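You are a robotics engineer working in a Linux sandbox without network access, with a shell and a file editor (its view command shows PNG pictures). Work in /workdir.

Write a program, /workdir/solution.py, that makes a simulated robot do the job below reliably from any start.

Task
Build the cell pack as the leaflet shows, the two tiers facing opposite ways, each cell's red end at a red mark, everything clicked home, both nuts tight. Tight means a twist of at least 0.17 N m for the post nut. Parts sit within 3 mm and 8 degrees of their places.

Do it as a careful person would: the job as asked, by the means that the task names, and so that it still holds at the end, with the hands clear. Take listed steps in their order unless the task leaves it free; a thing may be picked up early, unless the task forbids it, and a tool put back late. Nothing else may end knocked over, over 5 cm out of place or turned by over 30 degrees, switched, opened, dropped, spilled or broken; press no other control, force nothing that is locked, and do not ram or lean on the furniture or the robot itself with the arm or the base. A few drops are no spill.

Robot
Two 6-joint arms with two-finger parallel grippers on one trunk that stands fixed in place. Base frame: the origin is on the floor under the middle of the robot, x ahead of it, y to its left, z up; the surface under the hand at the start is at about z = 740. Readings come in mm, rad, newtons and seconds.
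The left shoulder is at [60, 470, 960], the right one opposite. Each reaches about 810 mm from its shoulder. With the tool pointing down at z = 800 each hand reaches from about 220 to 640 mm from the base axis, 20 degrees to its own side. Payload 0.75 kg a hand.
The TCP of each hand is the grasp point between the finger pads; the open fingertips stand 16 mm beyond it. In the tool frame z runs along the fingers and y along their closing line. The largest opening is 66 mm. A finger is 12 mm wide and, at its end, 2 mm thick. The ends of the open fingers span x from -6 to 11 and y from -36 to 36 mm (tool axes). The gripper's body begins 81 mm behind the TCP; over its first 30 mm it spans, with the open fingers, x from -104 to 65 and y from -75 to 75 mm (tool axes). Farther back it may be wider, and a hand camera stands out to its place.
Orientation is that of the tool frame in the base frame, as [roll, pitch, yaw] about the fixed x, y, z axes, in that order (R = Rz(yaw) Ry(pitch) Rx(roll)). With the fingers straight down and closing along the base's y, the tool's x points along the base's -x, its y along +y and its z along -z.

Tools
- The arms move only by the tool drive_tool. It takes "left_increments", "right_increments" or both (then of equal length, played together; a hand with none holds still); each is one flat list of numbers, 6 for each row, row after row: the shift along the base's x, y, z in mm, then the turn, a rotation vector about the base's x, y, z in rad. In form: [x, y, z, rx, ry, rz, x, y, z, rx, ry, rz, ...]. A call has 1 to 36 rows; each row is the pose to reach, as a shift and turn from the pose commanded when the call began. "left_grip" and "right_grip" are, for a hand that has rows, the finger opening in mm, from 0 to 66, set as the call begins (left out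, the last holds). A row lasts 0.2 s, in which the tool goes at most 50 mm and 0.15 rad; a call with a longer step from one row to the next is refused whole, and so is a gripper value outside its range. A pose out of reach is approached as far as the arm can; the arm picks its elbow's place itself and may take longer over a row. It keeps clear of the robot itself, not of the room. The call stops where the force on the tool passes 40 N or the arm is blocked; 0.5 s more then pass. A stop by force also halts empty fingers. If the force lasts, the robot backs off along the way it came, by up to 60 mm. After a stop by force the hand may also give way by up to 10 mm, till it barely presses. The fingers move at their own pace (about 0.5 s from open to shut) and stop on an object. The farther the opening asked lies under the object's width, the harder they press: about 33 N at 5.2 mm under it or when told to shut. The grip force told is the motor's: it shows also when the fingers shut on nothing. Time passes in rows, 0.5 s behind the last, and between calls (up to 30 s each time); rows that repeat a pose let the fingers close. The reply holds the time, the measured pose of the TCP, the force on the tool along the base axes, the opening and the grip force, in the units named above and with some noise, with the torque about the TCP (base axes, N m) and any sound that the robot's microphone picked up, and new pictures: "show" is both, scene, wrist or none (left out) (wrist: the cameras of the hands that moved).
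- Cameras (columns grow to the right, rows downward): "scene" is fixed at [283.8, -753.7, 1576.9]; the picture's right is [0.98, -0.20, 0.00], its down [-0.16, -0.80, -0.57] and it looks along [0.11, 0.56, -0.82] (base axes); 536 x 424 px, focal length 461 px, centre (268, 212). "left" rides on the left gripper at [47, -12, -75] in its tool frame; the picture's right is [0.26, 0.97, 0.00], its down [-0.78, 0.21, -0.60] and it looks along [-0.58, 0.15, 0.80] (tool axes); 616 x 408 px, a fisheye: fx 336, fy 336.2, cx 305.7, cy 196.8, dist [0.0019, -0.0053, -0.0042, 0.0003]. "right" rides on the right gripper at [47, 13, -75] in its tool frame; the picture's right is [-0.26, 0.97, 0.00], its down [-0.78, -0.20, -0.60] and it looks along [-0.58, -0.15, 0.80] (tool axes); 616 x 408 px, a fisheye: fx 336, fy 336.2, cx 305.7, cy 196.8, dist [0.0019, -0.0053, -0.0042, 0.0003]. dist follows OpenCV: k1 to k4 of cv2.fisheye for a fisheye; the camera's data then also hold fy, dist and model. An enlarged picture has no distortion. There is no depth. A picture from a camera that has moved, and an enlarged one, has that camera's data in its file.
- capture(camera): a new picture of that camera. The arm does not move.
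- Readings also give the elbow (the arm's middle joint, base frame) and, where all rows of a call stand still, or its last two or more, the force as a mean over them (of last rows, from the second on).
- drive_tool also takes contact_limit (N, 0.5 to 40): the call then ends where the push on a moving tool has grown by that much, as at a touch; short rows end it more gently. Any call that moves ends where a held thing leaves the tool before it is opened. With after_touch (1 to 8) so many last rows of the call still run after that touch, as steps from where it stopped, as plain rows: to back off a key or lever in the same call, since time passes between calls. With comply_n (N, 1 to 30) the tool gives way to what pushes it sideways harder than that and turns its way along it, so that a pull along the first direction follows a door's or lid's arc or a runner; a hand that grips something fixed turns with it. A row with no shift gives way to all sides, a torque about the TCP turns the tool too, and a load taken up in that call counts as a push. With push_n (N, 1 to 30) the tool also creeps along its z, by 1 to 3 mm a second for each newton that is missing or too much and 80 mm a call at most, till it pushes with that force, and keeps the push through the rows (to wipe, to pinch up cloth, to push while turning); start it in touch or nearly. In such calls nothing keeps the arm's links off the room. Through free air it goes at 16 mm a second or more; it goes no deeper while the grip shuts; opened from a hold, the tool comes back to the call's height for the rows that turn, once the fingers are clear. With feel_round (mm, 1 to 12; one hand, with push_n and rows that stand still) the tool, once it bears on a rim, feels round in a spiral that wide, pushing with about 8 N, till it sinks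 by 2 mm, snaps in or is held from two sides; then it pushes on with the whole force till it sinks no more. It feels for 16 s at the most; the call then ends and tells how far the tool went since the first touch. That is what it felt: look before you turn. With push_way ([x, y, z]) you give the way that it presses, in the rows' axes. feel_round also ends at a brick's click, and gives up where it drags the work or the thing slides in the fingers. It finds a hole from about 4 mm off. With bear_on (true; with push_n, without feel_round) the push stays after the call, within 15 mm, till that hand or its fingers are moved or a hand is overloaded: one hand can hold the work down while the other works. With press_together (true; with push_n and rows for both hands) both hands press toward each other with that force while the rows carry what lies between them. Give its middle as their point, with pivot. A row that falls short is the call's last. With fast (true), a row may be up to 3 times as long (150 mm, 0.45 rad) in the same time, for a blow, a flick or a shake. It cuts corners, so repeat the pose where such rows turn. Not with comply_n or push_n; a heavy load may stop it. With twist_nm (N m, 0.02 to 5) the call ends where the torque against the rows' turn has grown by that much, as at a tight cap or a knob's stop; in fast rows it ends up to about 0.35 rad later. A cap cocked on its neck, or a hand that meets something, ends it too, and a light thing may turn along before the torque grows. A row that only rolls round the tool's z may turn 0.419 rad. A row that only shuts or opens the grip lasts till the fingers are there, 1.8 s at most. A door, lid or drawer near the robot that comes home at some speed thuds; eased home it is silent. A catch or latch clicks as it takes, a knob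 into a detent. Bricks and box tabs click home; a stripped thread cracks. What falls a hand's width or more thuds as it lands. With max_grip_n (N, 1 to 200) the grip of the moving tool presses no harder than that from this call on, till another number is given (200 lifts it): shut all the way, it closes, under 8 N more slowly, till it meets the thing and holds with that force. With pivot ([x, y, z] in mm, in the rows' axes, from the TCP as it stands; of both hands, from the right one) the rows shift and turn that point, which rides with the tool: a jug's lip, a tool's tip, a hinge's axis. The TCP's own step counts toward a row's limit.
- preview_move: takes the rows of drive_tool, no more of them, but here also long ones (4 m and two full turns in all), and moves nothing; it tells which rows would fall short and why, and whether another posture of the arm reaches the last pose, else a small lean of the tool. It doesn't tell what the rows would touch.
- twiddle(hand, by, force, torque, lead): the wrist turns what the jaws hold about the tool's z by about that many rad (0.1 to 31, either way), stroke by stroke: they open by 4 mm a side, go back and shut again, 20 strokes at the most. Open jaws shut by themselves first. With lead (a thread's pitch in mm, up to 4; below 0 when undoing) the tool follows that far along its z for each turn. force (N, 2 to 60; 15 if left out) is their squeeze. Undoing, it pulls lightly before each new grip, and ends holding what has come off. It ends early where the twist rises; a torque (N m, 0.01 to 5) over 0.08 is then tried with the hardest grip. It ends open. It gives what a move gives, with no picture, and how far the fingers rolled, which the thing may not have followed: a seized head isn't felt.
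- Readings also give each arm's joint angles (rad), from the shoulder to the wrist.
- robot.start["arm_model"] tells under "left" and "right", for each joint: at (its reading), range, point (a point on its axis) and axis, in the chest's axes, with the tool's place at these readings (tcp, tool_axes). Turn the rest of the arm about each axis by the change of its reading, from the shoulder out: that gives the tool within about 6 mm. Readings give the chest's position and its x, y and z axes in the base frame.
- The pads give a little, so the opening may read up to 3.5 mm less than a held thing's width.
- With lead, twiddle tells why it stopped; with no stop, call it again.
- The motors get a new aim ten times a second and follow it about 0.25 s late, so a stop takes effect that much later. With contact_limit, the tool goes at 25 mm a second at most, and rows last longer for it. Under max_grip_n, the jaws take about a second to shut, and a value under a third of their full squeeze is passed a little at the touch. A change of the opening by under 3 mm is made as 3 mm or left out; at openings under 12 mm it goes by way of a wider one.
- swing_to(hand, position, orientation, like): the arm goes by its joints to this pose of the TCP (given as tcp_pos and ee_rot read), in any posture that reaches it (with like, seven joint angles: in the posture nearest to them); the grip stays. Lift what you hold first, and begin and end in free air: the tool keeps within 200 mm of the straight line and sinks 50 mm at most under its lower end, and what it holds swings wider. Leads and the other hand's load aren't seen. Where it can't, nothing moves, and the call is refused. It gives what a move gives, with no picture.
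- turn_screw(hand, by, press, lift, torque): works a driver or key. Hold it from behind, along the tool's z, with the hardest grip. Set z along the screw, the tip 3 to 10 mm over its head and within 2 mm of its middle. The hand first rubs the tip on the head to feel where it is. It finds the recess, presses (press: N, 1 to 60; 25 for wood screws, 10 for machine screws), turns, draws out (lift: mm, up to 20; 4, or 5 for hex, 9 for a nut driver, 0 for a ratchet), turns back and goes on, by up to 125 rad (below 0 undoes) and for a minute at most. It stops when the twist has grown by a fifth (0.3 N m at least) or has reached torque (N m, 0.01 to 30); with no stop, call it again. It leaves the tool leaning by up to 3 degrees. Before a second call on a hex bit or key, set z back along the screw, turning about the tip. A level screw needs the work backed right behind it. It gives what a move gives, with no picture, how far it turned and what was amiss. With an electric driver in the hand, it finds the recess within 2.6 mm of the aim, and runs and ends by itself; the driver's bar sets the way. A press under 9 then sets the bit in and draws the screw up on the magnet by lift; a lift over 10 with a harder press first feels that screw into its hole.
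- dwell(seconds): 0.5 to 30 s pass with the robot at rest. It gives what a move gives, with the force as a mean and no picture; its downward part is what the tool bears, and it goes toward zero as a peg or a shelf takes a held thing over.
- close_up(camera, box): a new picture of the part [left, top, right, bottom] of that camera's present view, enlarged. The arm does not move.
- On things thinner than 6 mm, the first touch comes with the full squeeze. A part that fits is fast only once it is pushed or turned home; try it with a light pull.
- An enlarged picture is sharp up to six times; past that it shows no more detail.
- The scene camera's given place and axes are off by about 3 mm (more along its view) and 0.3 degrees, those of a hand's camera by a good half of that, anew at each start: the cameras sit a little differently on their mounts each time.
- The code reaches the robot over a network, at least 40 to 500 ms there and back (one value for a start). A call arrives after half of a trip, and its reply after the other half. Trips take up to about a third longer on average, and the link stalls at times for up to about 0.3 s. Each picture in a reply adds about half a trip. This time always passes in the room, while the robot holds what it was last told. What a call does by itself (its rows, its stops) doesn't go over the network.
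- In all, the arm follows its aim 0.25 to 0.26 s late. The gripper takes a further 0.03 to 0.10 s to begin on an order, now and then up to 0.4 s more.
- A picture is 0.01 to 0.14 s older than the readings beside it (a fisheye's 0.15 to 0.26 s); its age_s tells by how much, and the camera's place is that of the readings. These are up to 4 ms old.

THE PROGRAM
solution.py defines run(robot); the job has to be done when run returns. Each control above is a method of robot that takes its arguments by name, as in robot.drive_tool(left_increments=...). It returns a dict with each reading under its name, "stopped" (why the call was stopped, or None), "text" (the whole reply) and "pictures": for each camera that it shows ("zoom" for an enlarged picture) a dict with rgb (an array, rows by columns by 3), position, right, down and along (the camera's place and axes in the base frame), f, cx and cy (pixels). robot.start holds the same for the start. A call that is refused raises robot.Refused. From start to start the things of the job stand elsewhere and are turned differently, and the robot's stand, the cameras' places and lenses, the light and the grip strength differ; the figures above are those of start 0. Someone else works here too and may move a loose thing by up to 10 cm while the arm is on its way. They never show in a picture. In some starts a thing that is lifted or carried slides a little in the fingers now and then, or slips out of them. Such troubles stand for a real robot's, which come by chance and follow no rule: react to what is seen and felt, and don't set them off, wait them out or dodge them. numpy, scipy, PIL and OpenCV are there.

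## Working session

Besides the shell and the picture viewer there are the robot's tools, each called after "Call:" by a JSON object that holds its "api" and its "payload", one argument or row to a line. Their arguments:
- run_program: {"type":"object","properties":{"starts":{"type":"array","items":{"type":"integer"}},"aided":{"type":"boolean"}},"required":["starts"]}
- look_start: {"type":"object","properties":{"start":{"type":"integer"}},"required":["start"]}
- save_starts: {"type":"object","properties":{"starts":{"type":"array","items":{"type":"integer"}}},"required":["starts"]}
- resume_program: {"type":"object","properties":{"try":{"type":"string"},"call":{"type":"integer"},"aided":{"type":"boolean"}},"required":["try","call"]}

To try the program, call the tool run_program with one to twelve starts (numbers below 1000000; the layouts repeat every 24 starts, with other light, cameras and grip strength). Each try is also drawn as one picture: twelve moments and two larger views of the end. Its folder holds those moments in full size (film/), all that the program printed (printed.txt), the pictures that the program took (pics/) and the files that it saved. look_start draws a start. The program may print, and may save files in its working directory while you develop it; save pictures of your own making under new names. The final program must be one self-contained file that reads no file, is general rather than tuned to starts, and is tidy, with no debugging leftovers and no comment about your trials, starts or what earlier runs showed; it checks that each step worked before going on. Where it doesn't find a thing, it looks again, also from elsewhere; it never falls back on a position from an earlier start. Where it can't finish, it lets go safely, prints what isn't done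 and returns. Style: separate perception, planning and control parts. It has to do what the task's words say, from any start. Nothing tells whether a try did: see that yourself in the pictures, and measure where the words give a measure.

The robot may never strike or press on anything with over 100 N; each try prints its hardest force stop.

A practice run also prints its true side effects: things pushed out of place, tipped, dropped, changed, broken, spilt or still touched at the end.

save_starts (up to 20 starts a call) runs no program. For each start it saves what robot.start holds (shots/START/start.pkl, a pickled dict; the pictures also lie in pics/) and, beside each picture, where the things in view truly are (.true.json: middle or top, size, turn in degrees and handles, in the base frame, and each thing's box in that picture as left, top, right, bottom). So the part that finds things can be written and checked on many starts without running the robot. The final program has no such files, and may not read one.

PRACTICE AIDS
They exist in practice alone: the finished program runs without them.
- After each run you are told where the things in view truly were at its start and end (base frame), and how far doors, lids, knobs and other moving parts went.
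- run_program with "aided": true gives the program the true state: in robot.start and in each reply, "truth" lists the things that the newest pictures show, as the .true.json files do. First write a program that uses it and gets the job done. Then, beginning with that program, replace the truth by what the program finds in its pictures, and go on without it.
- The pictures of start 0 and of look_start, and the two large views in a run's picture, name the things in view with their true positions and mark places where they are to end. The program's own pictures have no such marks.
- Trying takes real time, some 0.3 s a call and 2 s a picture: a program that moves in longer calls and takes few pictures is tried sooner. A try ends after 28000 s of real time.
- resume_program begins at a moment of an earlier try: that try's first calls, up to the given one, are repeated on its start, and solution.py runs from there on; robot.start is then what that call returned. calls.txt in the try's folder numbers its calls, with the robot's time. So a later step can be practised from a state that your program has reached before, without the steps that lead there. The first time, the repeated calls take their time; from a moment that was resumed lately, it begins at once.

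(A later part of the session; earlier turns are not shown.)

```bash
cd /workdir; cat src/b_parts.py src/j_job.py
```

```text
# =====================================================================================
# The parts. The pack's frame has its origin under the middle between the posts, x away
# from the robot, y along the posts' line and z up.
# =====================================================================================

WHITE, RED, YELLOW, GREEN = (230, 230, 230), (210, 40, 40), (230, 190, 30), (40, 160, 70)
TEAL, BRASS, STEEL, SLATE = (30, 160, 170), (190, 140, 30), (170, 170, 170), (75, 78, 92)
DARK, BLACK, GROUND, FINGER = (45, 45, 50), (15, 15, 15), (150, 150, 150), (1, 2, 3)
MAT_BLUE, WOOD, SMOKE = (145, 155, 180), (215, 200, 160), (105, 120, 145)
IS_RED, IS_GOLD, IS_GREEN, IS_TEAL = range(4)
TINT_OF = {RED: IS_RED, YELLOW: IS_GOLD, BRASS: IS_GOLD, GREEN: IS_GREEN, TEAL: IS_TEAL}

MAT_Z, TABLE_Z, RISER = 750.0, 740.0, 8.0
ROW_PITCH, MAT_SPAN, TABLE_SPAN = 270.0, ((-206.5, 118.5), (-399.5, 399.5)), ((-272, 400), (-750, 750))
BAYS = (-73.5, -46.5, -19.5, 19.5, 46.5, 73.5)
PLATE, TIER, BAY_FLOOR = 7.2, 22.7, 2.9
PLATE_SPAN = (-55.6, 49.6), (-117.6, 117.6)
POST_Y, POST_TOP = 99.0, 65.0
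CELL_RADIUS, CELL_LENGTH = 9.15, 65.0
DECK_TOP, BLOCK_TOP, SOCKET_TOP = 5.0, 18.9, 16.0
SOCKET_AT, SLOT_Y = (-28.0, -56.0), 19.0
NUT_TOP, BLADE, NOSE = 17.0, 11.5, 9.0
FUSE_SIZE, PLUG_SIZE, COVER_SIZE = (8.9, 28.8, 21.3), (9.8, 16.6, 19.6), (20.0, 80.0, 40.2)


def mark(xs, ys, z, colour):
    return box(xs, ys, (z, z + 0.05), colour)


def tray_shape(z):
    """One tier of bays with its red marks at +x."""
    top, floor = z + TIER, z + BAY_FLOOR
    solids = [box((-44, 44), (-87, 87), (z, floor), WHITE), box((-34, 34), (-4.9, 4.9), (z, top - 0.3), WHITE)]
    for side in (-1, 1):
        wall = ((44, z), (44, top), (34.8, top), (32.9, top - 3.1), (32.9, z))
        solids.append(Solid([(side * x, y, h) for x, h in wall for y in (-87, 87)], WHITE))
        solids.append(box((-16, 16), (side * 87, side * 111), (z, top), WHITE))
    divider = ((9.6, z), (9.6, z + 11.9), (11.6, z + 14.5), (13.5, z + 14.5), (13.5, z))
    for y in BAYS:
        solids += [Solid([(x, y + side * d, h) for d, h in divider for x in (-32.9, 32.9)], WHITE) for side in (-1, 1)]
        solids += [mark((35.5, 43.4), around(y, 22), top, RED), box((44, 44.05), around(y, 22), (z + 7.6, z + 20.8), RED),
                   mark(around(20, 15), around(y, 4), floor, RED), mark(around(20, 4), around(y, 15), floor, RED)]
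    return solids


def deck_shape():
    solids = [box((-44, 44), (-110.5, 110.5), (0, DECK_TOP), SLATE), box((-8, 8), (-38, 38), (DECK_TOP, BLOCK_TOP), DARK),
              mark((-24, -15), (-31, -7), DECK_TOP, GREEN), mark((-24, -15), (7, 31), DECK_TOP, YELLOW),
              box((16.1, 40), (-70, 70), (DECK_TOP, 6.4), GREEN),
              box(around(SOCKET_AT[0], 12.1), around(SOCKET_AT[1], 19.1), (DECK_TOP, SOCKET_TOP), YELLOW)]
    solids += [box(around(27.5, 10.8), around(y, 9.9), (6.4, 8.5), DARK) for y in (-55, -40, -10, 25, 40, 55)]
    for side in (-1, 1):
        solids.append(rod((0, side * 98.7, 0), 2, 4.1, (DECK_TOP, DECK_TOP + 0.05), BLACK))
        solids.append(mark(around(0, 5.7), around(side * SLOT_Y, 27.7), BLOCK_TOP, BLACK))
    return solids


def base_shape():
    posts = [rod((0, side * POST_Y, 0), 2, 2.85, (PLATE, POST_TOP), STEEL, 12) for side in (-1, 1)]
    return tray_shape(PLATE) + posts + [box(*PLATE_SPAN, (0, PLATE - 0.3), DARK), box((-55.3, -45.7), (42.4, 69.8), (PLATE - 0.3, 18.6), YELLOW)]


def holder_shape():
    return tray_shape(0) + [rod((0, side * POST_Y, 0), 2, 3.9, (TIER, TIER + 0.05), BLACK) for side in (-1, 1)]


def pegs(length, height):
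    return [box(around(x, length), around(side * (166 + 19 * k), 2.8), (0, height), DARK)
            for x in (-125.2, -173.5) for side in (-1, 1) for k in range(12)]


def mat_shape():
    """The mat with its pegs and stands, and the table under it."""
    solids = [box(*MAT_SPAN, (TABLE_Z - MAT_Z, 0), MAT_BLUE), box(*TABLE_SPAN, (-40, TABLE_Z - MAT_Z), WOOD)]
    solids += pegs(7.8, 3.7)
    stands = ((-15.5, 12.5, 19.5, 10), (42, 9.6, 32.5, 13), (100.5, 9.6, 32.5, 13))
    return solids + [box(around(-173, thick), around(y, wide), (0, high), DARK) for y, thick, wide, high in stands]


def with_tints(solids, wanted):
    return [solid for solid in solids if TINT_OF.get(solid.colour) in wanted]


def block(size, colour, bevel=0.0):
    return box(around(0, size[0]), around(0, size[1]), (0, size[2]), colour, bevel)


def fuse_shape(colour):
    return [block(FUSE_SIZE, colour, 0.5)] + [box((-0.5, 0.5), (side * 4.5, side * 12.5), (-BLADE, 0), STEEL) for side in (-1, 1)]


def cover_shape():
    points = block(np.add(COVER_SIZE, (0, 0, 1)), SMOKE, 1.0).points - EZ
    return [Solid(points[points[:, 2] > -0.5], SMOKE)]


class Grip:
    """A place to hold a part by. The fingers come down the frame's z, close along its y and reach `depths` below it.

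    The point `centre` of the pads (along the tool's x) goes to one of the `spots` on the frame's x.
    """

    def __init__(self, frame, width, depths, spots=(0,), centre=3.6):
        self.frame, self.width, self.depths, self.spots, self.centre = frame, width, depths, spots, centre


def block_grips(size, axes):
    """Grips on a block from each of its sides, closing along some of its axes."""
    size, grips = np.array(size), []
    for up in np.vstack([np.eye(3), -np.eye(3)]):
        for across in (np.eye(3)[axis] for axis in axes if not up[axis]):
            along = np.cross(across, up)
            height, length = np.abs(up) @ size, np.abs(along) @ size
            depth = min(height / 2 - 0.7, 6.0)
            frame = pose(EZ * size[2] / 2 + up * max(height / 2 - 9, 0), np.stack([along, across, up], 1))
            grips.append(Grip(frame, across @ size, (depth, depth - 3), np.linspace(-1, 1, 3 if length < 30 else 5) * (length / 2 - 7)))
    return grips


class Kind:
    """A sort of part: its shape, its grips, its first solids' tints, the turns in which it rests and those that leave it the same."""

    def __init__(self, name, shape, grips=(), tints=(), rests=((0, 0, 0),), twins=((0, 0, 0),), squeeze=200.0, convincing=0.7):
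        self.name, self.shape, self.grips, self.tints, self.squeeze, self.convincing = name, shape, grips, tints, squeeze, convincing
        self.skin = skin(shape, 4.0) if grips else None
        self.cores = [solid.middle + 0.7 * (skin([solid], solid.radius / 4) - solid.middle) for solid in shape[:len(tints)]]
        self.twins = np.array([spin(turn) for turn in twins])
        self.rests = [self.resting(spin(turn)) for turn in rests]
        self.overturned = pose(EZ * shape[0].points[:, 2].max(), rot(UPSIDE_DOWN))

    def resting(self, turned):
        """The pose in which the part, so turned, lies centred on the level z = 0."""
        points = apply(turned, np.vstack([solid.points for solid in self.shape]))
        middle = (points.min(0) + points.max(0)) / 2
        return shift(-middle[0], -middle[1], -points[:, 2].min()) @ turned


QUARTER = np.pi / 2
UPRIGHT, ON_FACE, ON_END, UPSIDE_DOWN = (0, 0, 0), (0, QUARTER, 0), (QUARTER, 0, 0), (0, np.pi, 0)
EITHER_WAY = ((0, 0, 0), (0, 0, np.pi))

MAT = Kind('mat', mat_shape())
BASE = Kind('base', base_shape(), [Grip(shift(z=PLATE + TIER - 3.8), 9.8, (3.3,), (-12, -6, 0, 6, 12))])
HOLDER = Kind('upper holder', holder_shape(), [Grip(flat(x, y, TIER - 9, QUARTER), 11.0, (7.0, 3.0), (-1.5, 0, 1.5))
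                                             for x in (-38.5, 38.5) for y in BAYS[2:4]])
DECK = Kind('fuse deck', deck_shape(), [Grip(flat(0, 0, BLOCK_TOP - 7, QUARTER), 16.0, (5.0,), (-8, 0, 8))])
CELL = Kind('cell', [rod((0, 0, 0), 0, CELL_RADIUS, (-31.75, 16.75), TEAL), rod((0, 0, 0), 0, CELL_RADIUS, (16.75, 31.75), RED)],
            [Grip(np.eye(4), 2 * CELL_RADIUS, (4.0,), (-16, -8, 0, 8, 16))], (IS_TEAL, IS_RED),
            twins=[EX * angle * DEG for angle in (0, -5, 5, -10, 10, -20, 20, -32, 32)])
NUT = Kind('nut', [rod((0, 0, 0), 2, 11.15, (8, NUT_TOP), BRASS), rod((0, 0, 0), 2, 6.8, (0, 8), BRASS),
                   rod((0, 0, 0), 2, 3.28, (NUT_TOP, NUT_TOP + 0.05), BLACK)],
           [Grip(shift(z=12.5), 22.5, (9.0,), centre=2.0), Grip(pose(EZ * 12.5, rot(ON_FACE)), 22.5, (7.0,)),
            Grip(pose(EZ * 12.5, rot(UPSIDE_DOWN)), 22.5, (3.3,))], (IS_GOLD,), (UPRIGHT, (0, 70 * DEG, 0), ON_FACE, UPSIDE_DOWN),
           [EZ * angle * DEG for angle in range(0, 360, 10)], convincing=0.45)
YELLOW_FUSE, GREEN_FUSE = (Kind(name, fuse_shape(colour), block_grips(FUSE_SIZE, (0, 1)), (tint,), (ON_FACE, ON_END), EITHER_WAY)
                           for name, colour, tint in (('yellow fuse', YELLOW, IS_GOLD), ('green fuse', GREEN, IS_GREEN)))
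PLUG = Kind('plug', [block(PLUG_SIZE, RED, 0.9), box(around(0, 5.5), around(0, 12.7), (-NOSE, 0), YELLOW, 0.2)],
            block_grips(PLUG_SIZE, (0, 1)), (IS_RED, IS_GOLD), (ON_FACE, ON_END), EITHER_WAY)
COVER = Kind('cover', cover_shape(), block_grips(COVER_SIZE, (0, 2)), (), (ON_FACE, UPRIGHT, UPSIDE_DOWN, ON_END), EITHER_WAY, 15.0, 0.6)

LARGE, FUSES = (BASE, HOLDER, DECK), (YELLOW_FUSE, GREEN_FUSE)
STOCK = {CELL: 12, NUT: 2, YELLOW_FUSE: 1, GREEN_FUSE: 1, PLUG: 1, COVER: 1}

# Room to leave for the leaflet behind the mat, the cloth beside it and the pegs on it.
SURROUNDINGS = [box((135, 400), (-235, 235), (-10, 350), WHITE), box((-40, 400), (-800, -425), (-10, 60), DARK)] + pegs(12, 6.5)
# The robot's own stand, which it keeps its hands clear of.
STAND_SHAPE = [box((100, 180), (-600, 600), (700, 850), DARK), box((100, 158), (-600, 600), (700, 950), DARK)]
# A part that stops this far above its seat's mouth is held up by something else.
BLOCKED = 9.0


class Seat:
    """A part's `home` in the pack, with heights above that: at `entry` its `guides` meet the pack, `bite` lower they are surely
    in, and at `give` it comes to rest, let go from `drop` higher. It is pressed with `forces` while held, and after that on its `top`.
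    """

    def __init__(self, name, kind, home, guides, entry, top, forces=(), bite=3.0, give=0.0, drop=0.0):
        self.name, self.kind, self.home, self.guides = name, kind, home, np.array(guides, float)
        self.entry, self.top, self.forces, self.bite, self.give, self.drop = entry, top, forces, bite, give, drop
        self.clicks = kind not in (HOLDER, DECK, NUT)
        self.shape = moved(kind.shape, home)

    def admits(self, offsets):
        """Whether a part is in, with its guides so far off their homes. A nut is once it is down and centred on its post."""
        aside, heights = np.linalg.norm(offsets[:, :2], axis=1).max(), offsets[:, 2]
        if self.kind is NUT:
            return aside < 1.4 and 2 < heights[0] < self.entry + 0.3
        return aside < 10 and heights.min() > -6 and (heights.mean() if self.kind is CELL else heights.max()) < self.entry - self.bite

    def overturned(self, heights):
        """Whether a part that has stopped at these heights without a click is upside down: a cover then lands on the fuses,
        and a fuse on the block, without meeting its contacts.
        """
        return heights.min() > self.entry + BLOCKED if self.kind is COVER else self.kind in FUSES and heights.max() < 2.8


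def cell_seats(tier, z, yaw):
    return [Seat(f'{tier} cell {k + 1}', CELL, flat(0, BAYS[k], z + BAY_FLOOR + CELL_RADIUS, yaw), [(-32, 0, 0), (32, 0, 0)],
                 20.0, 8.2, bite=2.0, give=10.5, drop=2.5) for k in (5, 4, 0, 1, 2, 3)]


HOLDER_Z, DECK_Z = PLATE + TIER, PLATE + 2 * TIER
HOLES, RISING = [(0, -POST_Y, 0), (0, POST_Y, 0)], (6, 11, 16, 21)
HOLDER_SEAT = Seat('upper holder', HOLDER, flat(0, 0, HOLDER_Z, np.pi), HOLES, POST_TOP - HOLDER_Z, TIER, (6,))
DECK_SEAT = Seat('fuse deck', DECK, shift(z=DECK_Z), HOLES, POST_TOP - DECK_Z, BLOCK_TOP, (6,))
NUT_SEATS = [Seat(f'{side} nut', NUT, shift(0, y, DECK_Z + DECK_TOP), [(0, 0, 0)], POST_TOP - DECK_Z - DECK_TOP, NUT_TOP, bite=0.8)
             for side, y in (('left', POST_Y), ('right', -POST_Y))]
FUSE_SEATS = [Seat(kind.name, kind, shift(0, y, DECK_Z + BLOCK_TOP), [(0, -8, -BLADE), (0, 8, -BLADE)], BLADE, FUSE_SIZE[2], RISING)
              for kind, y in ((YELLOW_FUSE, SLOT_Y), (GREEN_FUSE, -SLOT_Y))]
COVER_SEAT = Seat('cover', COVER, shift(z=DECK_Z + DECK_TOP), [(0, -38, 0), (0, 38, 0)], BLOCK_TOP - DECK_TOP, COVER_SIZE[2], bite=6.0)
PLUG_SEAT = Seat('plug', PLUG, shift(*SOCKET_AT, DECK_Z + SOCKET_TOP), [(0, -5, -NOSE), (0, 5, -NOSE)], NOSE, PLUG_SIZE[2], RISING)
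LEAFLET = [*cell_seats('lower', PLATE, 0), HOLDER_SEAT, *cell_seats('upper', HOLDER_Z, np.pi), DECK_SEAT, *NUT_SEATS, *FUSE_SEATS, COVER_SEAT, PLUG_SEAT]


# =====================================================================================
# The job
# =====================================================================================

FRONT_STRIP, WHOLE_DEPTH = 220, 380


class Job:
    """Builds the pack step by step, in the leaflet's order."""

    def __init__(self, robot):
        self.worker = Worker(robot)
        self.world, self.arms = self.worker.world, [hand.arm for hand in self.worker.hands.values()]
        self.troubled = False

    def take(self, choose):
        """Get hold of the part and by the plan that `choose` gives, choosing anew if a close look spoils the plan. Returns the hand."""
        for _ in range(5):
            thing, plan = choose()
            if (plan is None or thing.eluded) and thing.kind not in LARGE and self.worker.drag_clear(thing):
                continue
            if plan is None:
                self.worker.clarify(thing)
                continue
            if plan.seat and thing.kind in LARGE:
                self.worker.rehearse(plan)
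            tool = self.worker.approach(thing, plan)
            if tool is not None:
                hand = self.worker.hands[plan.arm.side]
                self.worker.grasp(hand, thing, plan, tool)
                return hand
        raise Failed(f'no hand can get at the {thing.kind.name}')

    def persist(self, step, tries=6):
        """Do a step, and after a trouble put things in order and do it again."""
        for left in reversed(range(tries)):
            try:
                self.recover()
                return step()
            except Failed as trouble:
                print(f'Trouble: {trouble}.')
                self.troubled = True
                if not left:
                    raise

    def free_hand(self, hand):
        """Raise a hand clear of the work and empty it: what it still holds goes to a free place."""
        if hand.held and hand.held.kind is not BASE:
            return self.worker.put_away(hand)
        if hand.held:
            hand.let_go()
        if hand.gap > hand.opening + 3:
            hand.grip(min(hand.gap + 12, WIDEST))
        self.worker.lift(hand, HOVER)

    def recover(self):
        """After a trouble: empty the hands, and find the pack and whatever has fallen."""
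        if self.troubled:
            for hand in self.worker.hands.values():
                if hand not in self.worker.parked:
                    hand.anchor()
                    self.free_hand(hand)
            if self.world.the(MAT):
                self.worker.review_pack()
            for hand in self.worker.hands.values():
                while hand.lost:
                    self.worker.look_for(hand.lost.pop())
                    self.world.seat_fallen()
            self.troubled = False

    def search(self, depth, wanted=None):
        """Look over the table for the loose parts, the clear cover too if that is missing."""
        pictures = self.worker.survey(depth, wanted)
        if pictures and not self.world.the(COVER):
            self.worker.find_cover(pictures, apply(self.world.the(MAT).place, (TABLE_SPAN[0][0] + depth / 2, 0, 0)), (depth / 2, 520))

    def look_around(self):
        self.world.things = []
        self.worker.calibrate()
        self.search(FRONT_STRIP)
        if not self.world.complete():
            self.search(WHOLE_DEPTH)
        self.world.unseen = []

    def move_aside(self, thing, reserved):
        def choose():
            if thing not in self.world.things:
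                raise Failed(f'the {thing.kind.name} is not where it was')
            picks = pick_stances(self.arms, self.world.relief([thing]), thing)
            rests = thing.kind.rests[:1] if thing.kind is NUT else thing.kind.rests
            return thing, plan_removal(picks, self.world.relief([thing], reserved), thing, rests, thing.middle)

        hand = self.take(choose)
        self.worker.lift(hand, 20)
        self.worker.set_down(hand)

    def draw_base_near(self):
        """Slide the base to where the hands can work on it from above."""
        base = self.world.the(BASE)
        for _ in range(10):
            goal, in_way = plan_workplace(self.arms, self.world)
            if goal is None:
                raise Failed('there is no room to work on the base')
            if in_way:
                self.move_aside(min(in_way, key=lambda thing: thing.kind is HOLDER), [([swept_by_base(base.place, goal, 20)], np.eye(4))])
            elif np.linalg.norm(goal[:2, 3] - base.place[:2, 3]) < 10:
                return
            else:
                relief = self.world.relief([base])
                plan = cheapest(Transfer(pick, Stances(pick.arm, relief, BASE, goal, Stances.PUTTING, 1.0))
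                                for pick in pick_stances(self.arms, relief, base))
                if plan is None:
                    raise Failed('no hand can get at the base')
                hand, tool = self.worker.hands[plan.arm.side], self.worker.approach(base, plan)
                if tool is not None and not plan_workplace(self.arms, self.world)[1]:
                    self.worker.grasp(hand, base, plan, tool)
                    self.worker.slide(hand, goal)
        raise Failed('the base does not get to its workplace')

    def find_loose(self, kind):
        """The loose parts of a kind; if none is known, the whole table is looked over for one."""
        if not self.world.loose(kind):
            self.search(WHOLE_DEPTH, kind)
        if not self.world.loose(kind):
            raise Failed(f'no {kind.name} is to be seen')
        return self.world.loose(kind)

    def choose_part(self, seat):
        """A loose part for a seat, and its transfer: into the seat if one can be had, or else to a stopover."""
        things, options = self.find_loose(seat.kind), []
        things = [thing for thing in things if self.world.on_pack(thing)] or things
        puts = seat_stances(self.arms, self.world.relief(things), seat, self.world.the(BASE).place)
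        for thing in sorted(things, key=lambda thing: (thing.failures, -thing.middle[1] * np.sign(seat.home[1, 3]))):
            picks = pick_stances(self.arms, self.world.relief([thing]), thing)
            plan = cheapest(Transfer(pick, put) for pick, put in zip(picks, puts))
            options.append((plan.cost + thing.failures if plan else np.inf, thing, picks, plan))
            if options[-1][0] < GOOD_ENOUGH:
                break
        _, thing, _, plan = min(options, key=lambda option: option[0])
        if plan:
            plan.seat = seat
            return thing, plan
        for _, thing, picks, _ in options:
            relief = self.world.relief([thing])
            plan = plan_stopover(picks, puts, relief, seat.kind, True) or plan_stopover(picks, puts, relief, seat.kind, False)
            if plan:
                break
        return thing, plan

    def fetch(self, seat):
        """Take up a part so that it can go into its seat. Returns the hand."""
        for _ in range(6):
            hand = self.take(lambda: self.choose_part(seat))
            self.worker.lift(hand, 20)
            if hand.plan.seat:
                return hand
            self.worker.set_down(hand)
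        raise Failed(f'the {seat.name} cannot be brought to its place')

    def fill(self, seat):
        if not self.world.seated_in(seat):
            self.worker.insert(self.fetch(seat))
        thing = self.world.seated_in(seat)
        hand = self.worker.working_hand(thing.middle)
        self.worker.engage(hand)
        self.worker.secure(hand, thing)
        if self.world.used_up(seat.kind):
            for phantom in self.world.loose(seat.kind):
                self.world.things.remove(phantom)

    def withdraw(self):
        for hand in self.worker.hands.values():
            self.worker.park(hand)

    def run(self):
        to_do = list(LEAFLET)
        try:
            self.persist(self.look_around, 3)
            self.persist(self.draw_base_near)
            while to_do:
                self.persist(lambda: self.fill(to_do[0]))
                to_do.pop(0)
        except Failed:
            print('Not done:', ', '.join(seat.name for seat in to_do))
        try:
            self.persist(self.withdraw, 3)
        except Failed:
            print('Not done: taking the hands away')
        if not to_do:
            print('The pack is built.')


def run(robot):
    Job(robot).run()
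```

```bash
cd /workdir; cat src/h_control.py
```

```text
# =====================================================================================
# Control
# =====================================================================================

MOST_ROWS = 34
# How far a joint's aim leads it (rad): for each unit of its load, while it slides, and at most while it sticks.
DROOP = np.array([0, -7, -3.8, -19, -22, 0]) / 1000
SLIDING = np.array([2.4, 7, 6, 2.5, 3.4, 3]) / 1000
STICKING = np.array([3.5, 7, 7, 5.5, 5.5, 7]) / 1000
LOADED_FRICTION = np.array([0, 4, 0, 0, 0, 0]) / 1000
STIFFNESS = np.array([240, 240, 230, 40, 40, 40])
# The share of each joint's friction that a push has to overcome, and the force from which a push is given in one go.
PRESSING, FIRM = np.array([0, 0.85, 1, 0, 0, 0]), 35
SHOULDER, ROLL = np.eye(6)[[1, 5]]
AIM_LOW = JOINT_LOW - [0, 0, 0.04, 0, 0.1, 0]


class Failed(Exception):
    """A step did not work."""


class Link:
    """Passes calls to the robot, keeps the newest of each reading and counts the clicks that are heard."""

    def __init__(self, robot):
        self.robot, self.reply, self.clicks = robot, dict(robot.start), 0

    def call(self, tool, **arguments):
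        try:
            reply = getattr(self.robot, tool)(**arguments)
        except self.robot.Refused as refusal:
            raise Failed(f'{tool} was refused: {refusal}') from refusal
        self.clicks += any(line.startswith('heard') and ('snap' in line or 'click' in line) for line in reply['text'].splitlines())
        self.reply.update({'stopped': None}, **reply)
        return self.reply


class Hand:
    """Moves one arm along paths of joint angles, making up for the joints' friction, and takes its pictures.

    `held` is the thing between its fingers, `load` that thing's pose in the tool's frame, and `plan` the transfer it was taken for.
    `lost` lists the things that have slipped from it.
    """

    def __init__(self, link, side):
        self.link, self.side = link, side
        self.lens = Picture(link.reply['pictures'][side])
        self.arm, self.mounts = Arm(side, inv(self.reading) @ self.lens.camera), 1
        self.signs = np.where([1, 0, 0, 1, 0, 1], -self.arm.sign, 1)
        self.aim, self.opening = self.balance(self.q), self.gap
        self.held, self.load, self.plan, self.hold_gap, self.lost = None, None, None, 0.0, []

    def read(self, name):
        return self.link.reply[f'{self.side}_{name}']

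    @property
    def reading(self):
        return pose(self.read('tcp_pos'), Rotation.from_euler('xyz', self.read('ee_rot')).as_matrix())

    @property
    def q(self):
        """The joint angles: their own coarse readings, refined by the reading of the tool's pose."""
        coarse = np.delete(self.read('joint angles'), 2) * self.signs
        tool, origins, axes = self.arm.chain(coarse)
        trust = 1 / np.array([0.1] * 3 + [0.001] * 3) ** 2
        rates = np.hstack([np.cross(axes, tool[:3, 3] - origins), axes])
        return coarse + np.linalg.solve(rates * trust @ rates.T + np.eye(6) / 0.0006 ** 2, rates * trust @ between(tool, self.reading))

    @property
    def tool(self):
        return self.arm.true_pose(self.q)

    @property
    def gap(self):
        return self.read('finger_gap')

    def command(self, aims, grip=None, **options):
        """Send the motors through joint aims, one for each row or as many more as the rows' limits need."""
        rows, last = [], self.aim
        for aim in np.clip(aims, AIM_LOW, JOINT_HIGH):
            count = 1
            while row_efforts(self.arm, np.linspace(last, aim, count + 1)).max() > 1:
                count += 1
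            rows += list(np.linspace(last, aim, count + 1)[1:])
            last = aim
        if grip is not None:
            options[f'{self.side}_grip'] = self.opening = float(grip)
        while rows:
            start = self.arm.read_pose(self.aim)
            steps = [between(start, p) for p in self.arm.read_pose(np.array(rows[:MOST_ROWS]))]
            count = next((k for k, step in enumerate(steps) if np.linalg.norm(step[3:]) > 2.9), len(steps))
            reply = self.link.call('drive_tool', **{f'{self.side}_increments': np.ravel(steps[:count]).tolist()}, **options)
            self.aim, rows = (self.q, []) if reply['stopped'] else (rows[count - 1], rows[count:])
            self.check_hold()

    def check_hold(self):
        if self.held:
            self.held.place = self.tool @ self.load
            if abs(self.gap - self.hold_gap) > 3 or 'left the tool' in (self.link.reply['stopped'] or ''):
                self.lost.append(self.let_go())
                raise Failed(f'the {self.lost[-1].kind.name} slipped out of the fingers')

    def let_go(self):
        thing, self.held = self.held, None
        thing.held = False
        return thing

    def balance(self, q):
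        """The aim at which the motors just bear the arm's weight."""
        return q + DROOP * self.arm.loads(q)

    def friction(self, q, unloaded):
        return unloaded + LOADED_FRICTION * self.arm.loads(q)

    def anchor(self):
        """Set the motors' aim anew by a swing on the spot: a stop or a row that fell short leaves it unknown."""
        self.aim = np.clip(self.balance(self.q), AIM_LOW, JOINT_HIGH)
        tool = self.arm.read_pose(self.aim)
        self.link.call('swing_to', hand=self.side, position=tool[:3, 3].tolist(), like=np.insert(self.aim * self.signs, 2, 0).tolist(),
                       orientation=Rotation.from_matrix(tool[:3, :3]).as_euler('xyz').tolist())
        self.check_hold()

    def follow(self, path, rest=0, **options):
        """Go through joint angles, one for each row."""
        at, way, aims = self.q, np.zeros(6), []
        for q in path:
            moves = np.abs(q - at) > 0.001
            way, at = np.where(moves, np.sign(q - at), way), np.where(moves, q, at)
            aims.append(self.balance(q) + way * self.friction(q, SLIDING))
        self.command(aims + aims[-1:] * rest, **options)

    def creep(self, goal, points, share=0.65, rows=2):
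        """Lean on the joints, too gently for them to jump, so that points on the tool drift towards a goal pose's."""
        q = self.q
        miss = (apply(goal, points) - apply(self.tool, points)) * [1, 1, 0.3]
        rates = self.arm.rates(q, points) * [1, 1, 0.3]
        wanted = np.einsum('pjk,pk->j', rates, miss) / np.maximum(np.sqrt((rates ** 2).sum((0, 2)) * len(points)), 60)
        self.command([self.balance(q) + share * self.friction(q, STICKING) * np.clip(wanted / 0.3, -1, 1)] * rows)

    def line(self, goal, speed=8.0, **options):
        """Move the tool straight to a pose, by about `speed` mm in a row."""
        start = self.tool
        step = between(start, goal)
        count = int(max(np.linalg.norm(step[:3]), 100 * np.linalg.norm(step[3:])) / speed) + 2
        shares = np.sin(np.linspace(0, QUARTER, count + 1)[1:]) if count > 2 else (0.5, 1)
        self.follow(self.arm.joints(np.array([nudge(start, step * share) for share in shares])), **options)

    def miss(self, goal, points):
        """How far points on the tool are from where a goal pose has them: to the side, and in height."""
        off = apply(self.tool, points) - apply(goal, points)
        return np.linalg.norm(off[:, :2], axis=1).max(), off[:, 2].mean()

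    def settle(self, goal, points, tolerance, tries=4):
        """Work points on the tool to within a tolerance of where a goal pose has them."""
        for _ in range(tries):
            aside, above = self.miss(goal, points)
            if max(aside, 0.7 * abs(above)) < tolerance or self.link.reply['stopped']:
                break
            if aside > 3 or abs(above) > 1.5:
                self.follow([self.arm.joints(goal)])
            else:
                self.creep(goal, points)

    def on_arc(self, goal, points):
        """The tool's pose at its present height from which the shoulder alone would lower it to a goal pose."""
        q = self.arm.joints(goal)
        return self.arm.true_pose(q + SHOULDER * self.miss(goal, points)[1] / self.arm.rates(q, points)[:, 1, 2].mean())

    def align(self, goal, points, tolerance, tries=8):
        """Work points on the tool onto the shoulder's arc down to a goal pose. Returns how far they stay off."""
        for _ in range(tries):
            wanted = self.on_arc(goal, points)
            if self.miss(wanted, points)[0] < tolerance:
                break
            self.creep(wanted, points)
        return self.miss(self.on_arc(goal, points), points)[0]

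    def sink(self, depth, points):
        """Lower points on the tool by the shoulder alone, which moves without jumps."""
        q, depth = self.q, max(depth, 0)
        turn = -depth / self.arm.rates(q, points)[:, 1, 2].mean()
        self.follow([q + SHOULDER * turn * share for share in np.linspace(0, 1, int(depth / 2.5) + 2)[1:]], rest=1)

    def press(self, goal, point, forces):
        """Push a point on the tool straight down to a goal pose, harder and harder till there is a click, and ease off again."""
        q, clicks = self.arm.joints(goal), self.link.clicks
        lead = -self.arm.rates(q, [point])[0, :, 2] / 1000 / STIFFNESS
        idle = self.balance(q) + PRESSING * np.sign(lead) * self.friction(q, SLIDING)
        for force in forces:
            self.command(np.linspace(self.aim, idle + force * lead, 6 if force < FIRM else 2)[1:])
            if self.link.clicks > clicks or self.link.reply['stopped']:
                break
        self.command(np.linspace(self.aim, self.balance(self.q), 4)[1:])

    def feel(self):
        """Bear down lightly and feel round in a spiral till the held part sinks in."""
        self.command([self.aim] * 2, push_n=6, feel_round=3, push_way=[0, 0, -1])
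        self.anchor()

    def drag(self, step):
        """Bear down lightly with the fingertips, and draw along what is under them."""
        pushing = dict(push_n=5, push_way=[0, 0, -1])
        self.command([self.aim] * 5, **pushing)
        self.anchor()
        self.line(shift(*step) @ self.tool, 3, rest=2, **pushing)
        self.anchor()

    def roll(self, angle, step, grip=None, **options):
        """Turn the last joint alone to an angle, by `step` in a row, after the fingers have gone to `grip`. Returns why it stopped."""
        turn, rows = angle - self.aim[5], []
        if grip is not None:
            options[f'{self.side}_grip'] = self.opening = float(grip)
            rows = [0, 0, 0]
        rows += list(np.linspace(0, turn, int(abs(turn) / step) + 2)[1:])
        steps = np.outer(rows, np.r_[0, 0, 0, self.arm.read_pose(self.aim)[:3, 2]])
        stopped = self.link.call('drive_tool', **{f'{self.side}_increments': steps.ravel().tolist()}, **options)['stopped']
        self.aim = self.q if stopped else self.aim + ROLL * turn
        return stopped

    @property
    def twist(self):
        """The torque against a forward roll."""
        return -self.reading[:3, 2] @ self.read('wrist_torque')

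    def bear_down(self, share):
        """Take a share of the shoulder's friction off the way down."""
        q = self.q
        self.command([self.balance(q) + SHOULDER * share * self.friction(q, SLIDING)])

    def grip(self, opening, **options):
        self.command([self.aim], grip=opening, **options)

    def unjam(self):
        """Narrow fingers that could not open as far as told: they are wedged, and would take along what is round them."""
        if self.gap < self.opening - 1.2:
            self.grip(min(self.opening - 3, self.gap))

    def picture(self):
        """A new picture of the hand's camera, taken at rest."""
        for _ in range(3):
            before = self.reading
            self.command([self.aim], show='wrist')
            if np.linalg.norm(between(before, self.reading)[:3]) < 0.8:
                break
        data = self.link.reply['pictures'][self.side]
        self.mounts += 1
        change = between(self.arm.given_mount, inv(self.reading) @ Picture(data).camera)
        self.arm.given_mount = nudge(self.arm.given_mount, change / self.mounts)
        return HandPicture(data, self.arm, self.q, self.gap)

    def close_up(self, point, radius):
        """An enlarged picture of what lies within a radius of a point."""
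        seen = apply(inv(self.tool @ self.arm.mount()), point)
        half = np.clip(self.lens.focal[0] * radius / np.linalg.norm(seen), 40, self.lens.height / 2)
        middle = np.clip(self.lens.project(seen), half, np.array([self.lens.width, self.lens.height]) - half)
        data = self.link.call('close_up', camera=self.side, box=[int(v) for v in np.r_[middle - half, middle + half]])['pictures']['zoom']
        return HandPicture(data, self.arm, self.q, self.gap)
```

```bash
cd /workdir; sed -n 1,300p src/i_skills.py
```

```text
# =====================================================================================
# Skills
# =====================================================================================

ROLL_END, TIGHT, TWIST_AIM = 2.8, 0.17, 0.26
PUSHES, FIRM_PUSHES, LIGHT_PUSH = (6, 11, 16, 21, 26, 31), (11, 21, 42), (9,)
TIPS_SHUT, ALL_YAWS = 3.0, np.arange(0, 360, 20) * DEG


class Worker:
    """Both hands, with what they can do to the things of the world. One hand works while the other is parked."""

    def __init__(self, robot):
        self.link, self.world = Link(robot), World()
        self.hands = {side: Hand(self.link, side) for side in ('left', 'right')}
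        self.finder = Finder(self.world, [hand.arm for hand in self.hands.values()])
        self.parked, self.sweeps = set(), 0

    def nearer_hand(self, point):
        return self.hands['left' if point[1] > 0 else 'right']

    def working_hand(self, point):
        """The hand that is at work near a point, or else the nearer one."""
        near = [hand for hand in self.hands.values() if np.linalg.norm(hand.tool[:2, 3] - point[:2]) < 130 and hand not in self.parked]
        return near[0] if near else self.nearer_hand(point)

    def park(self, hand):
        if hand not in self.parked:
            self.travel(hand, hand.arm.joints(pose((310, hand.arm.sign * 520, 990), leaning(-hand.arm.sign * 0.5))))
            self.parked.add(hand)

    def engage(self, hand):
        for other in self.hands.values():
            if other is not hand:
                self.park(other)
        self.parked.discard(hand)

    def travel(self, hand, goal, grip=None):
        """Go to joint angles, over everything in the way."""
        gaps = sorted(float(round(gap)) for gap in (hand.gap, hand.gap if grip is None else grip))
        load = apply(hand.load, hand.held.kind.skin) if hand.held else None
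        for _ in range(3):
            path = plan_transit(hand.arm, self.world.relief([hand.held]), hand.q, goal, gaps, load)
            if hand.arm.true_pose(path[1])[2, 3] > hand.tool[2, 3] + 12:
                hand.follow(paced(hand.arm, path[:2]))
                path = path[1:]
            hand.follow(paced(hand.arm, path, 0.7 if hand.held else 1.0), grip=grip)
            hand.anchor()
            if np.abs(hand.q - goal).max() < 0.08:
                return
            self.lift(hand, 20)
        raise Failed(f'the {hand.side} hand does not get to its goal')

    def view(self, hand, target, wish, distance):
        """A picture of a point from about the wished side, or None if the hand can get none."""
        goal = plan_view(hand.arm, self.world.relief(), target, wish, distance)
        if goal is None:
            return None
        self.engage(hand)
        self.travel(hand, goal, WIDEST)
        return hand.picture()

    def locate(self, hand, thing, reach):
        """Find a large part within a reach of where it is expected, looking from several sides if need be."""
        for yaw, along in ((0, 0), (-50, -0.5), (50, 0.5), (-90, 0), (0, 1), (0, -1)):
            target = thing.middle + EY * along * reach[1]
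            picture = self.view(hand, target, leaning(hand.arm.sign * yaw * DEG), 300)
            if picture is not None and self.finder.sight(picture, thing, reach) is not None:
                return picture
        raise Failed(f'the {thing.kind.name} is not to be seen')

    def study(self, hand, thing, views):
        """Look at a large part from several sides (yaw, tilt, heading of the tilt, distance), to calibrate the arm."""
        for yaw, tilt, towards, distance in views:
            wish = leaning(hand.arm.sign * yaw * DEG, tilt * DEG, hand.arm.sign * towards * DEG)
            picture = self.view(hand, thing.middle + [0, hand.arm.sign * 20, 10], wish, distance)
            if picture is not None:
                self.finder.sight(picture, thing, (24, 24))

    def calibrate(self):
        """Find the deck, the base, the holder and the mat, and learn from them how the arms err."""
        left, right, world = self.hands['left'], self.hands['right'], self.world
        round_side_part = ((0, 0, 0, 210), (70, 20, 90, 170), (-70, 25, -90, 170), (0, 35, 0, 200))
        round_base = ((-50, 30, -60, 190), (30, 20, -60, 200), (-100, 25, -90, 170))
        deck = world.add(DECK, flat(550, -320, MAT_Z + RISER, 0))
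        self.finder.sight_fingers(self.locate(right, deck, (110, 200)))
        self.study(right, deck, round_side_part)
        base = world.add(BASE, shift(y=ROW_PITCH, z=-RISER) @ deck.place)
        self.locate(right, base, (110, 110))
        self.study(right, base, round_base)
        holder = world.add(HOLDER, base.place @ flat(0, ROW_PITCH, 0, np.pi))
        self.finder.sight_fingers(self.locate(left, holder, (130, 130)))
        self.study(left, holder, round_side_part)
        self.study(left, base, round_base)
        places = [shift(z=-RISER) @ deck.place @ shift(y=ROW_PITCH), base.place, holder.place @ flat(0, ROW_PITCH, 0, np.pi)]
        agreed = min(places, key=lambda place: sum(np.linalg.norm(place - other) for other in places))
        world.add(MAT, base.place if np.linalg.norm(agreed - base.place) < 10 else agreed)

    def survey(self, depth, wanted=None):
        """Note the loose parts up to a depth behind the table's edge, looking till every spot has shown or a wanted kind turns up."""
        spots, pictures = self.finder.open_ground(depth), []
        while len(spots) and not self.world.loose(wanted):
            near = spots[np.linalg.norm(spots - spots[0], axis=1) < 190]
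            target = near[np.linalg.norm(near - near.mean(0), axis=1).argmin()]
            hand, self.sweeps = self.nearer_hand(target), self.sweeps + 1
            yaw, towards = hand.arm.sign * np.array([(-120, 60), (0, 180), (60, -120), (-60, 120)][self.sweeps % 4]) * DEG
            picture = self.view(hand, target, leaning(yaw, 12 * DEG, towards), 230)
            spots = spots[np.linalg.norm(spots - target, axis=1) > 35]
            if picture is not None:
                self.finder.scan(picture)
                pictures.append(picture)
                spots = spots[~self.finder.shows_well(picture, spots)]
        return pictures

    def close_looks(self, thing, headings):
        """Measure a small part from one heading after the other. Yields each enlarged picture, and how much of the part it shows."""
        hand = self.nearer_hand(thing.middle)
        for towards in headings:
            if self.view(hand, thing.middle, leaning(towards, 14 * DEG, towards), 140) is not None:
                picture = hand.close_up(thing.middle, thing.kind.shape[0].radius + 18)
                fit = self.finder.measure(picture, thing)
                if fit.share > thing.kind.convincing:
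                    thing.place = fit.place
                yield picture, fit.count * (fit.share > thing.kind.convincing)

    def inspect_cover(self, cover):
        """Look at the cover from several sides to tell which is the open one. Returns whether it is there."""
        across, votes, misses = heading(cover.place[:, 0 if abs(cover.place[2, 2]) > 0.7 else 2]), [], 0
        for picture, count in self.close_looks(cover, across + np.array([0, 180, 35, -145, -35, 145]) * DEG):
            if count > 95:
                votes.append(self.finder.open_side(picture, cover))
            misses += count <= 95
            if misses > len(votes) + 2 or (len(votes) in (2, 4) and abs(sum(votes)) > 0.1):
                break
        if sum(votes) < 0:
            cover.place = cover.place @ COVER.overturned
        return len(votes) > 1

    def find_cover(self, pictures, middle, reach):
        for _, place in self.finder.search_cover(pictures, middle, reach)[:4]:
            if self.inspect_cover(self.world.add(COVER, place)):
                return
            self.world.things.pop()

    def look_over(self, point):
        """Look at the surroundings of a point from three sides, and note the loose parts."""
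        hand, pictures = self.nearer_hand(point), []
        for towards in hand.arm.sign * np.array([-160, -40, 80]) * DEG:
            picture = self.view(hand, np.r_[point[:2] - 30 * rot(EZ * towards)[:2, 0], MAT_Z], leaning(towards, 14 * DEG, towards), 250)
            if picture is not None:
                self.finder.scan(picture)
                pictures.append(picture)
        return pictures

    def look_for(self, thing):
        """Find a part again that has been moved or has fallen."""
        if thing.kind in LARGE:
            return self.relocate(thing)
        if thing in self.world.things:
            self.world.things.remove(thing)
        pictures = self.look_over(thing.middle)
        if thing.kind is COVER:
            self.find_cover(pictures, thing.middle, (130, 130))

    def relocate(self, thing):
        """Find a large part again, near where it was, on the mat or on the pack."""
        thing.landmark, last = None, thing.place
        levels = {HOLDER: (0, POST_TOP - 10, HOLDER_Z), DECK: (0, POST_TOP - 5), BASE: (0,)}[thing.kind]
        for yaw, along in ((0, 0), (-50, -70), (50, 70), (-90, 0), (0, -200), (0, 200)):
            centre = last[:3, 3] * [1, 1, 0] + [0, along, MAT_Z]
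            hand = self.nearer_hand(centre)
            picture = self.view(hand, centre, leaning(hand.arm.sign * yaw * DEG), 300)
            for level in levels:
                thing.place = flat(*centre[:2], MAT_Z + level, heading(last[:, 0]))
                fit = picture and self.finder.fit_level(picture, thing, (120, 120), 45)
                if fit:
                    thing.place = fit.place
                    return self.world.move_pack(self.world.the(BASE).place)
        thing.place = last
        raise Failed(f'the {thing.kind.name} is not to be found')

    def examine(self, hand, thing):
        """Measure a loose part, and its neighbours, from close above. Returns whether it shows clearly."""
        picture = hand.picture()
        self.finder.scan(picture)
        if thing not in self.world.things:
            return False
        if thing.kind in LARGE:
            fit = self.finder.fit_level(picture, thing) or self.finder.fit_level(picture, thing, (40, 40))
        else:
            fit = self.finder.measure(hand.close_up(thing.middle, thing.kind.shape[0].radius + 14), thing)
        if fit is None or fit.share < thing.kind.convincing * (0.85 - 0.1 * min(thing.failures, 2)):
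            return False
        thing.place, thing.landmark = fit.place, None
        return True

    def clarify(self, thing):
        """Look again, from elsewhere, at a part that did not show where it was expected."""
        thing.failures += 1
        if thing.kind in LARGE or thing not in self.world.things \
                or not any(count for _, count in self.close_looks(thing, (thing.failures + np.arange(3)) * 2.1)):
            self.look_for(thing)

    def approach(self, thing, plan):
        """Bring a hand over a part and measure it. Returns the tool's pose for the grip, or None if the plan no longer holds."""
        hand = self.hands[plan.arm.side]
        self.engage(hand)
        self.travel(hand, hand.arm.joints(raised(thing.place @ plan.pick_twin @ plan.grasp, HOVER)), WIDEST)
        if not self.examine(hand, thing):
            self.clarify(thing)
            return None
        tools = raised(thing.place @ thing.kind.twins @ plan.grasp, HOVER)
        steps = np.array([between(hand.tool, tool) for tool in tools])
        near = (np.linalg.norm(steps[:, :3], axis=1) < 20) & (np.linalg.norm(steps[:, 3:], axis=1) < 0.5)
        wanted = np.outer(near, np.arange(len(grasps_of(thing.kind)[0])) == plan.number)
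        stance = Stances(hand.arm, self.world.relief([thing]), thing.kind, thing.place, Stances.PICKING, thing.shallowness + 1, 15, wanted)
        if not np.isfinite(stance.costs[plan.number]):
            return None
        plan.pick_twin, plan.opening = stance.twins[plan.number], stance.openings[plan.number]
        return raised(thing.place @ plan.pick_twin @ plan.grasp, stance.lifts[plan.number])

    def grasp(self, hand, thing, plan, tool):
        """Come down on a part and shut the fingers on it."""
        tips = TIP + np.outer([-0.5, 0.5], EY * plan.opening)
        hand.grip(plan.opening)
        hand.follow(hand.arm.joints(np.array([raised(tool, height) for height in (HOVER - 4, HOVER - 8, 22, 16, 10, 5, 2, 0.5, 0)])))
        hand.settle(tool, tips, 1.5)
        if hand.miss(tool, tips)[1] < 10:
            nominal = inv(plan.grasp)
            hand.load = nudge(nominal, between(nominal, inv(hand.tool) @ thing.place @ plan.pick_twin) * [1, 0, 1, 0, 1, 0])
            hand.grip(0, max_grip_n=thing.kind.squeeze)
            if -5 < hand.gap - plan.width < 2.5:
                hand.held, hand.plan, hand.hold_gap, thing.held = thing, plan, hand.gap, True
                return
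            hand.grip(plan.opening)
        thing.failures, thing.eluded = thing.failures + 1, True
        raise Failed(f'the fingers did not get hold of the {thing.kind.name}')

    def drag_clear(self, thing):
        """Draw a small part that lies too close to something to a freer spot, by the fingertips on its top. Returns whether that was tried."""
        hand, relief = self.nearer_hand(thing.middle), self.world.relief([thing])
        step = plan_drag(hand.arm, relief, thing)
        if step is None:
            return False
        top = shift(*thing.middle[:2], self.world.relief().height(thing.middle))
        tool, before = plan_push(hand.arm, relief, top, TIPS_SHUT, ALL_YAWS, hand.tool, step), thing.middle
        if tool is None:
            return False
        self.engage(hand)
        self.travel(hand, hand.arm.joints(raised(tool, HOVER)), WIDEST)
        if self.examine(hand, thing) and np.linalg.norm(thing.middle - before) < 8:
            tool = shift(*(thing.middle - before)) @ tool
            hand.line(raised(tool, 8), 5, grip=TIPS_SHUT)
            hand.align(tool, [TIP], 1.5)
            hand.sink(hand.miss(tool, [TIP])[1] + 2, [TIP])
            hand.drag(step)
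            self.lift(hand, HOVER)
        self.look_for(thing)
        return True

    def release(self, hand, opening):
        hand.let_go().place = hand.tool @ hand.load @ inv(hand.plan.put_twin)
        hand.grip(opening)

    def lift(self, hand, height):
        hand.unjam()
        hand.line(raised(hand.tool, height), 10)
        hand.anchor()

    def measure_load(self, hand):
        """Measure how the held part sits in the fingers. Returns the whole picture."""
        thing, whole = hand.held, hand.picture()
        picture = whole if thing.kind in LARGE else hand.close_up(thing.middle, thing.kind.shape[0].radius + 14)
        fit = self.finder.fit_held(picture, thing)
        if fit.share > 0.45:
            thing.place, hand.load = fit.place, inv(picture.tool) @ fit.place
        return whole

    def set_down(self, hand):
        """Put the held part down on the place of its plan, if that is still free."""
        plan, thing = hand.plan, hand.held
        self.travel(hand, hand.arm.joints(raised(plan.goal @ plan.put_twin @ inv(hand.load), HOVER)))
        self.finder.scan(self.measure_load(hand))
        points = apply(plan.goal, thing.kind.skin)
        if self.world.relief([thing]).height(points, 4).max() > points[:, 2].min() + 6:
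            raise Failed(f'the place for the {thing.kind.name} is taken')
        tool = plan.goal @ plan.put_twin @ inv(hand.load)
        hand.line(raised(tool, 5), 6)
        above = hand.miss(tool, [TIP])[1]
        if above < 11:
            hand.sink(above + 6, [TIP])
        if hand.miss(tool, [TIP])[1] > 7:
            self.world.unseen.append(([box(around(0, 90), around(0, 90), (-10, above), GROUND)], shift(*points.mean(0))))
            raise Failed(f'something lies on the place for the {thing.kind.name}')
        hand.command([hand.balance(hand.q)])
        self.release(hand, plan.width + 12)
        self.lift(hand, HOVER)
```

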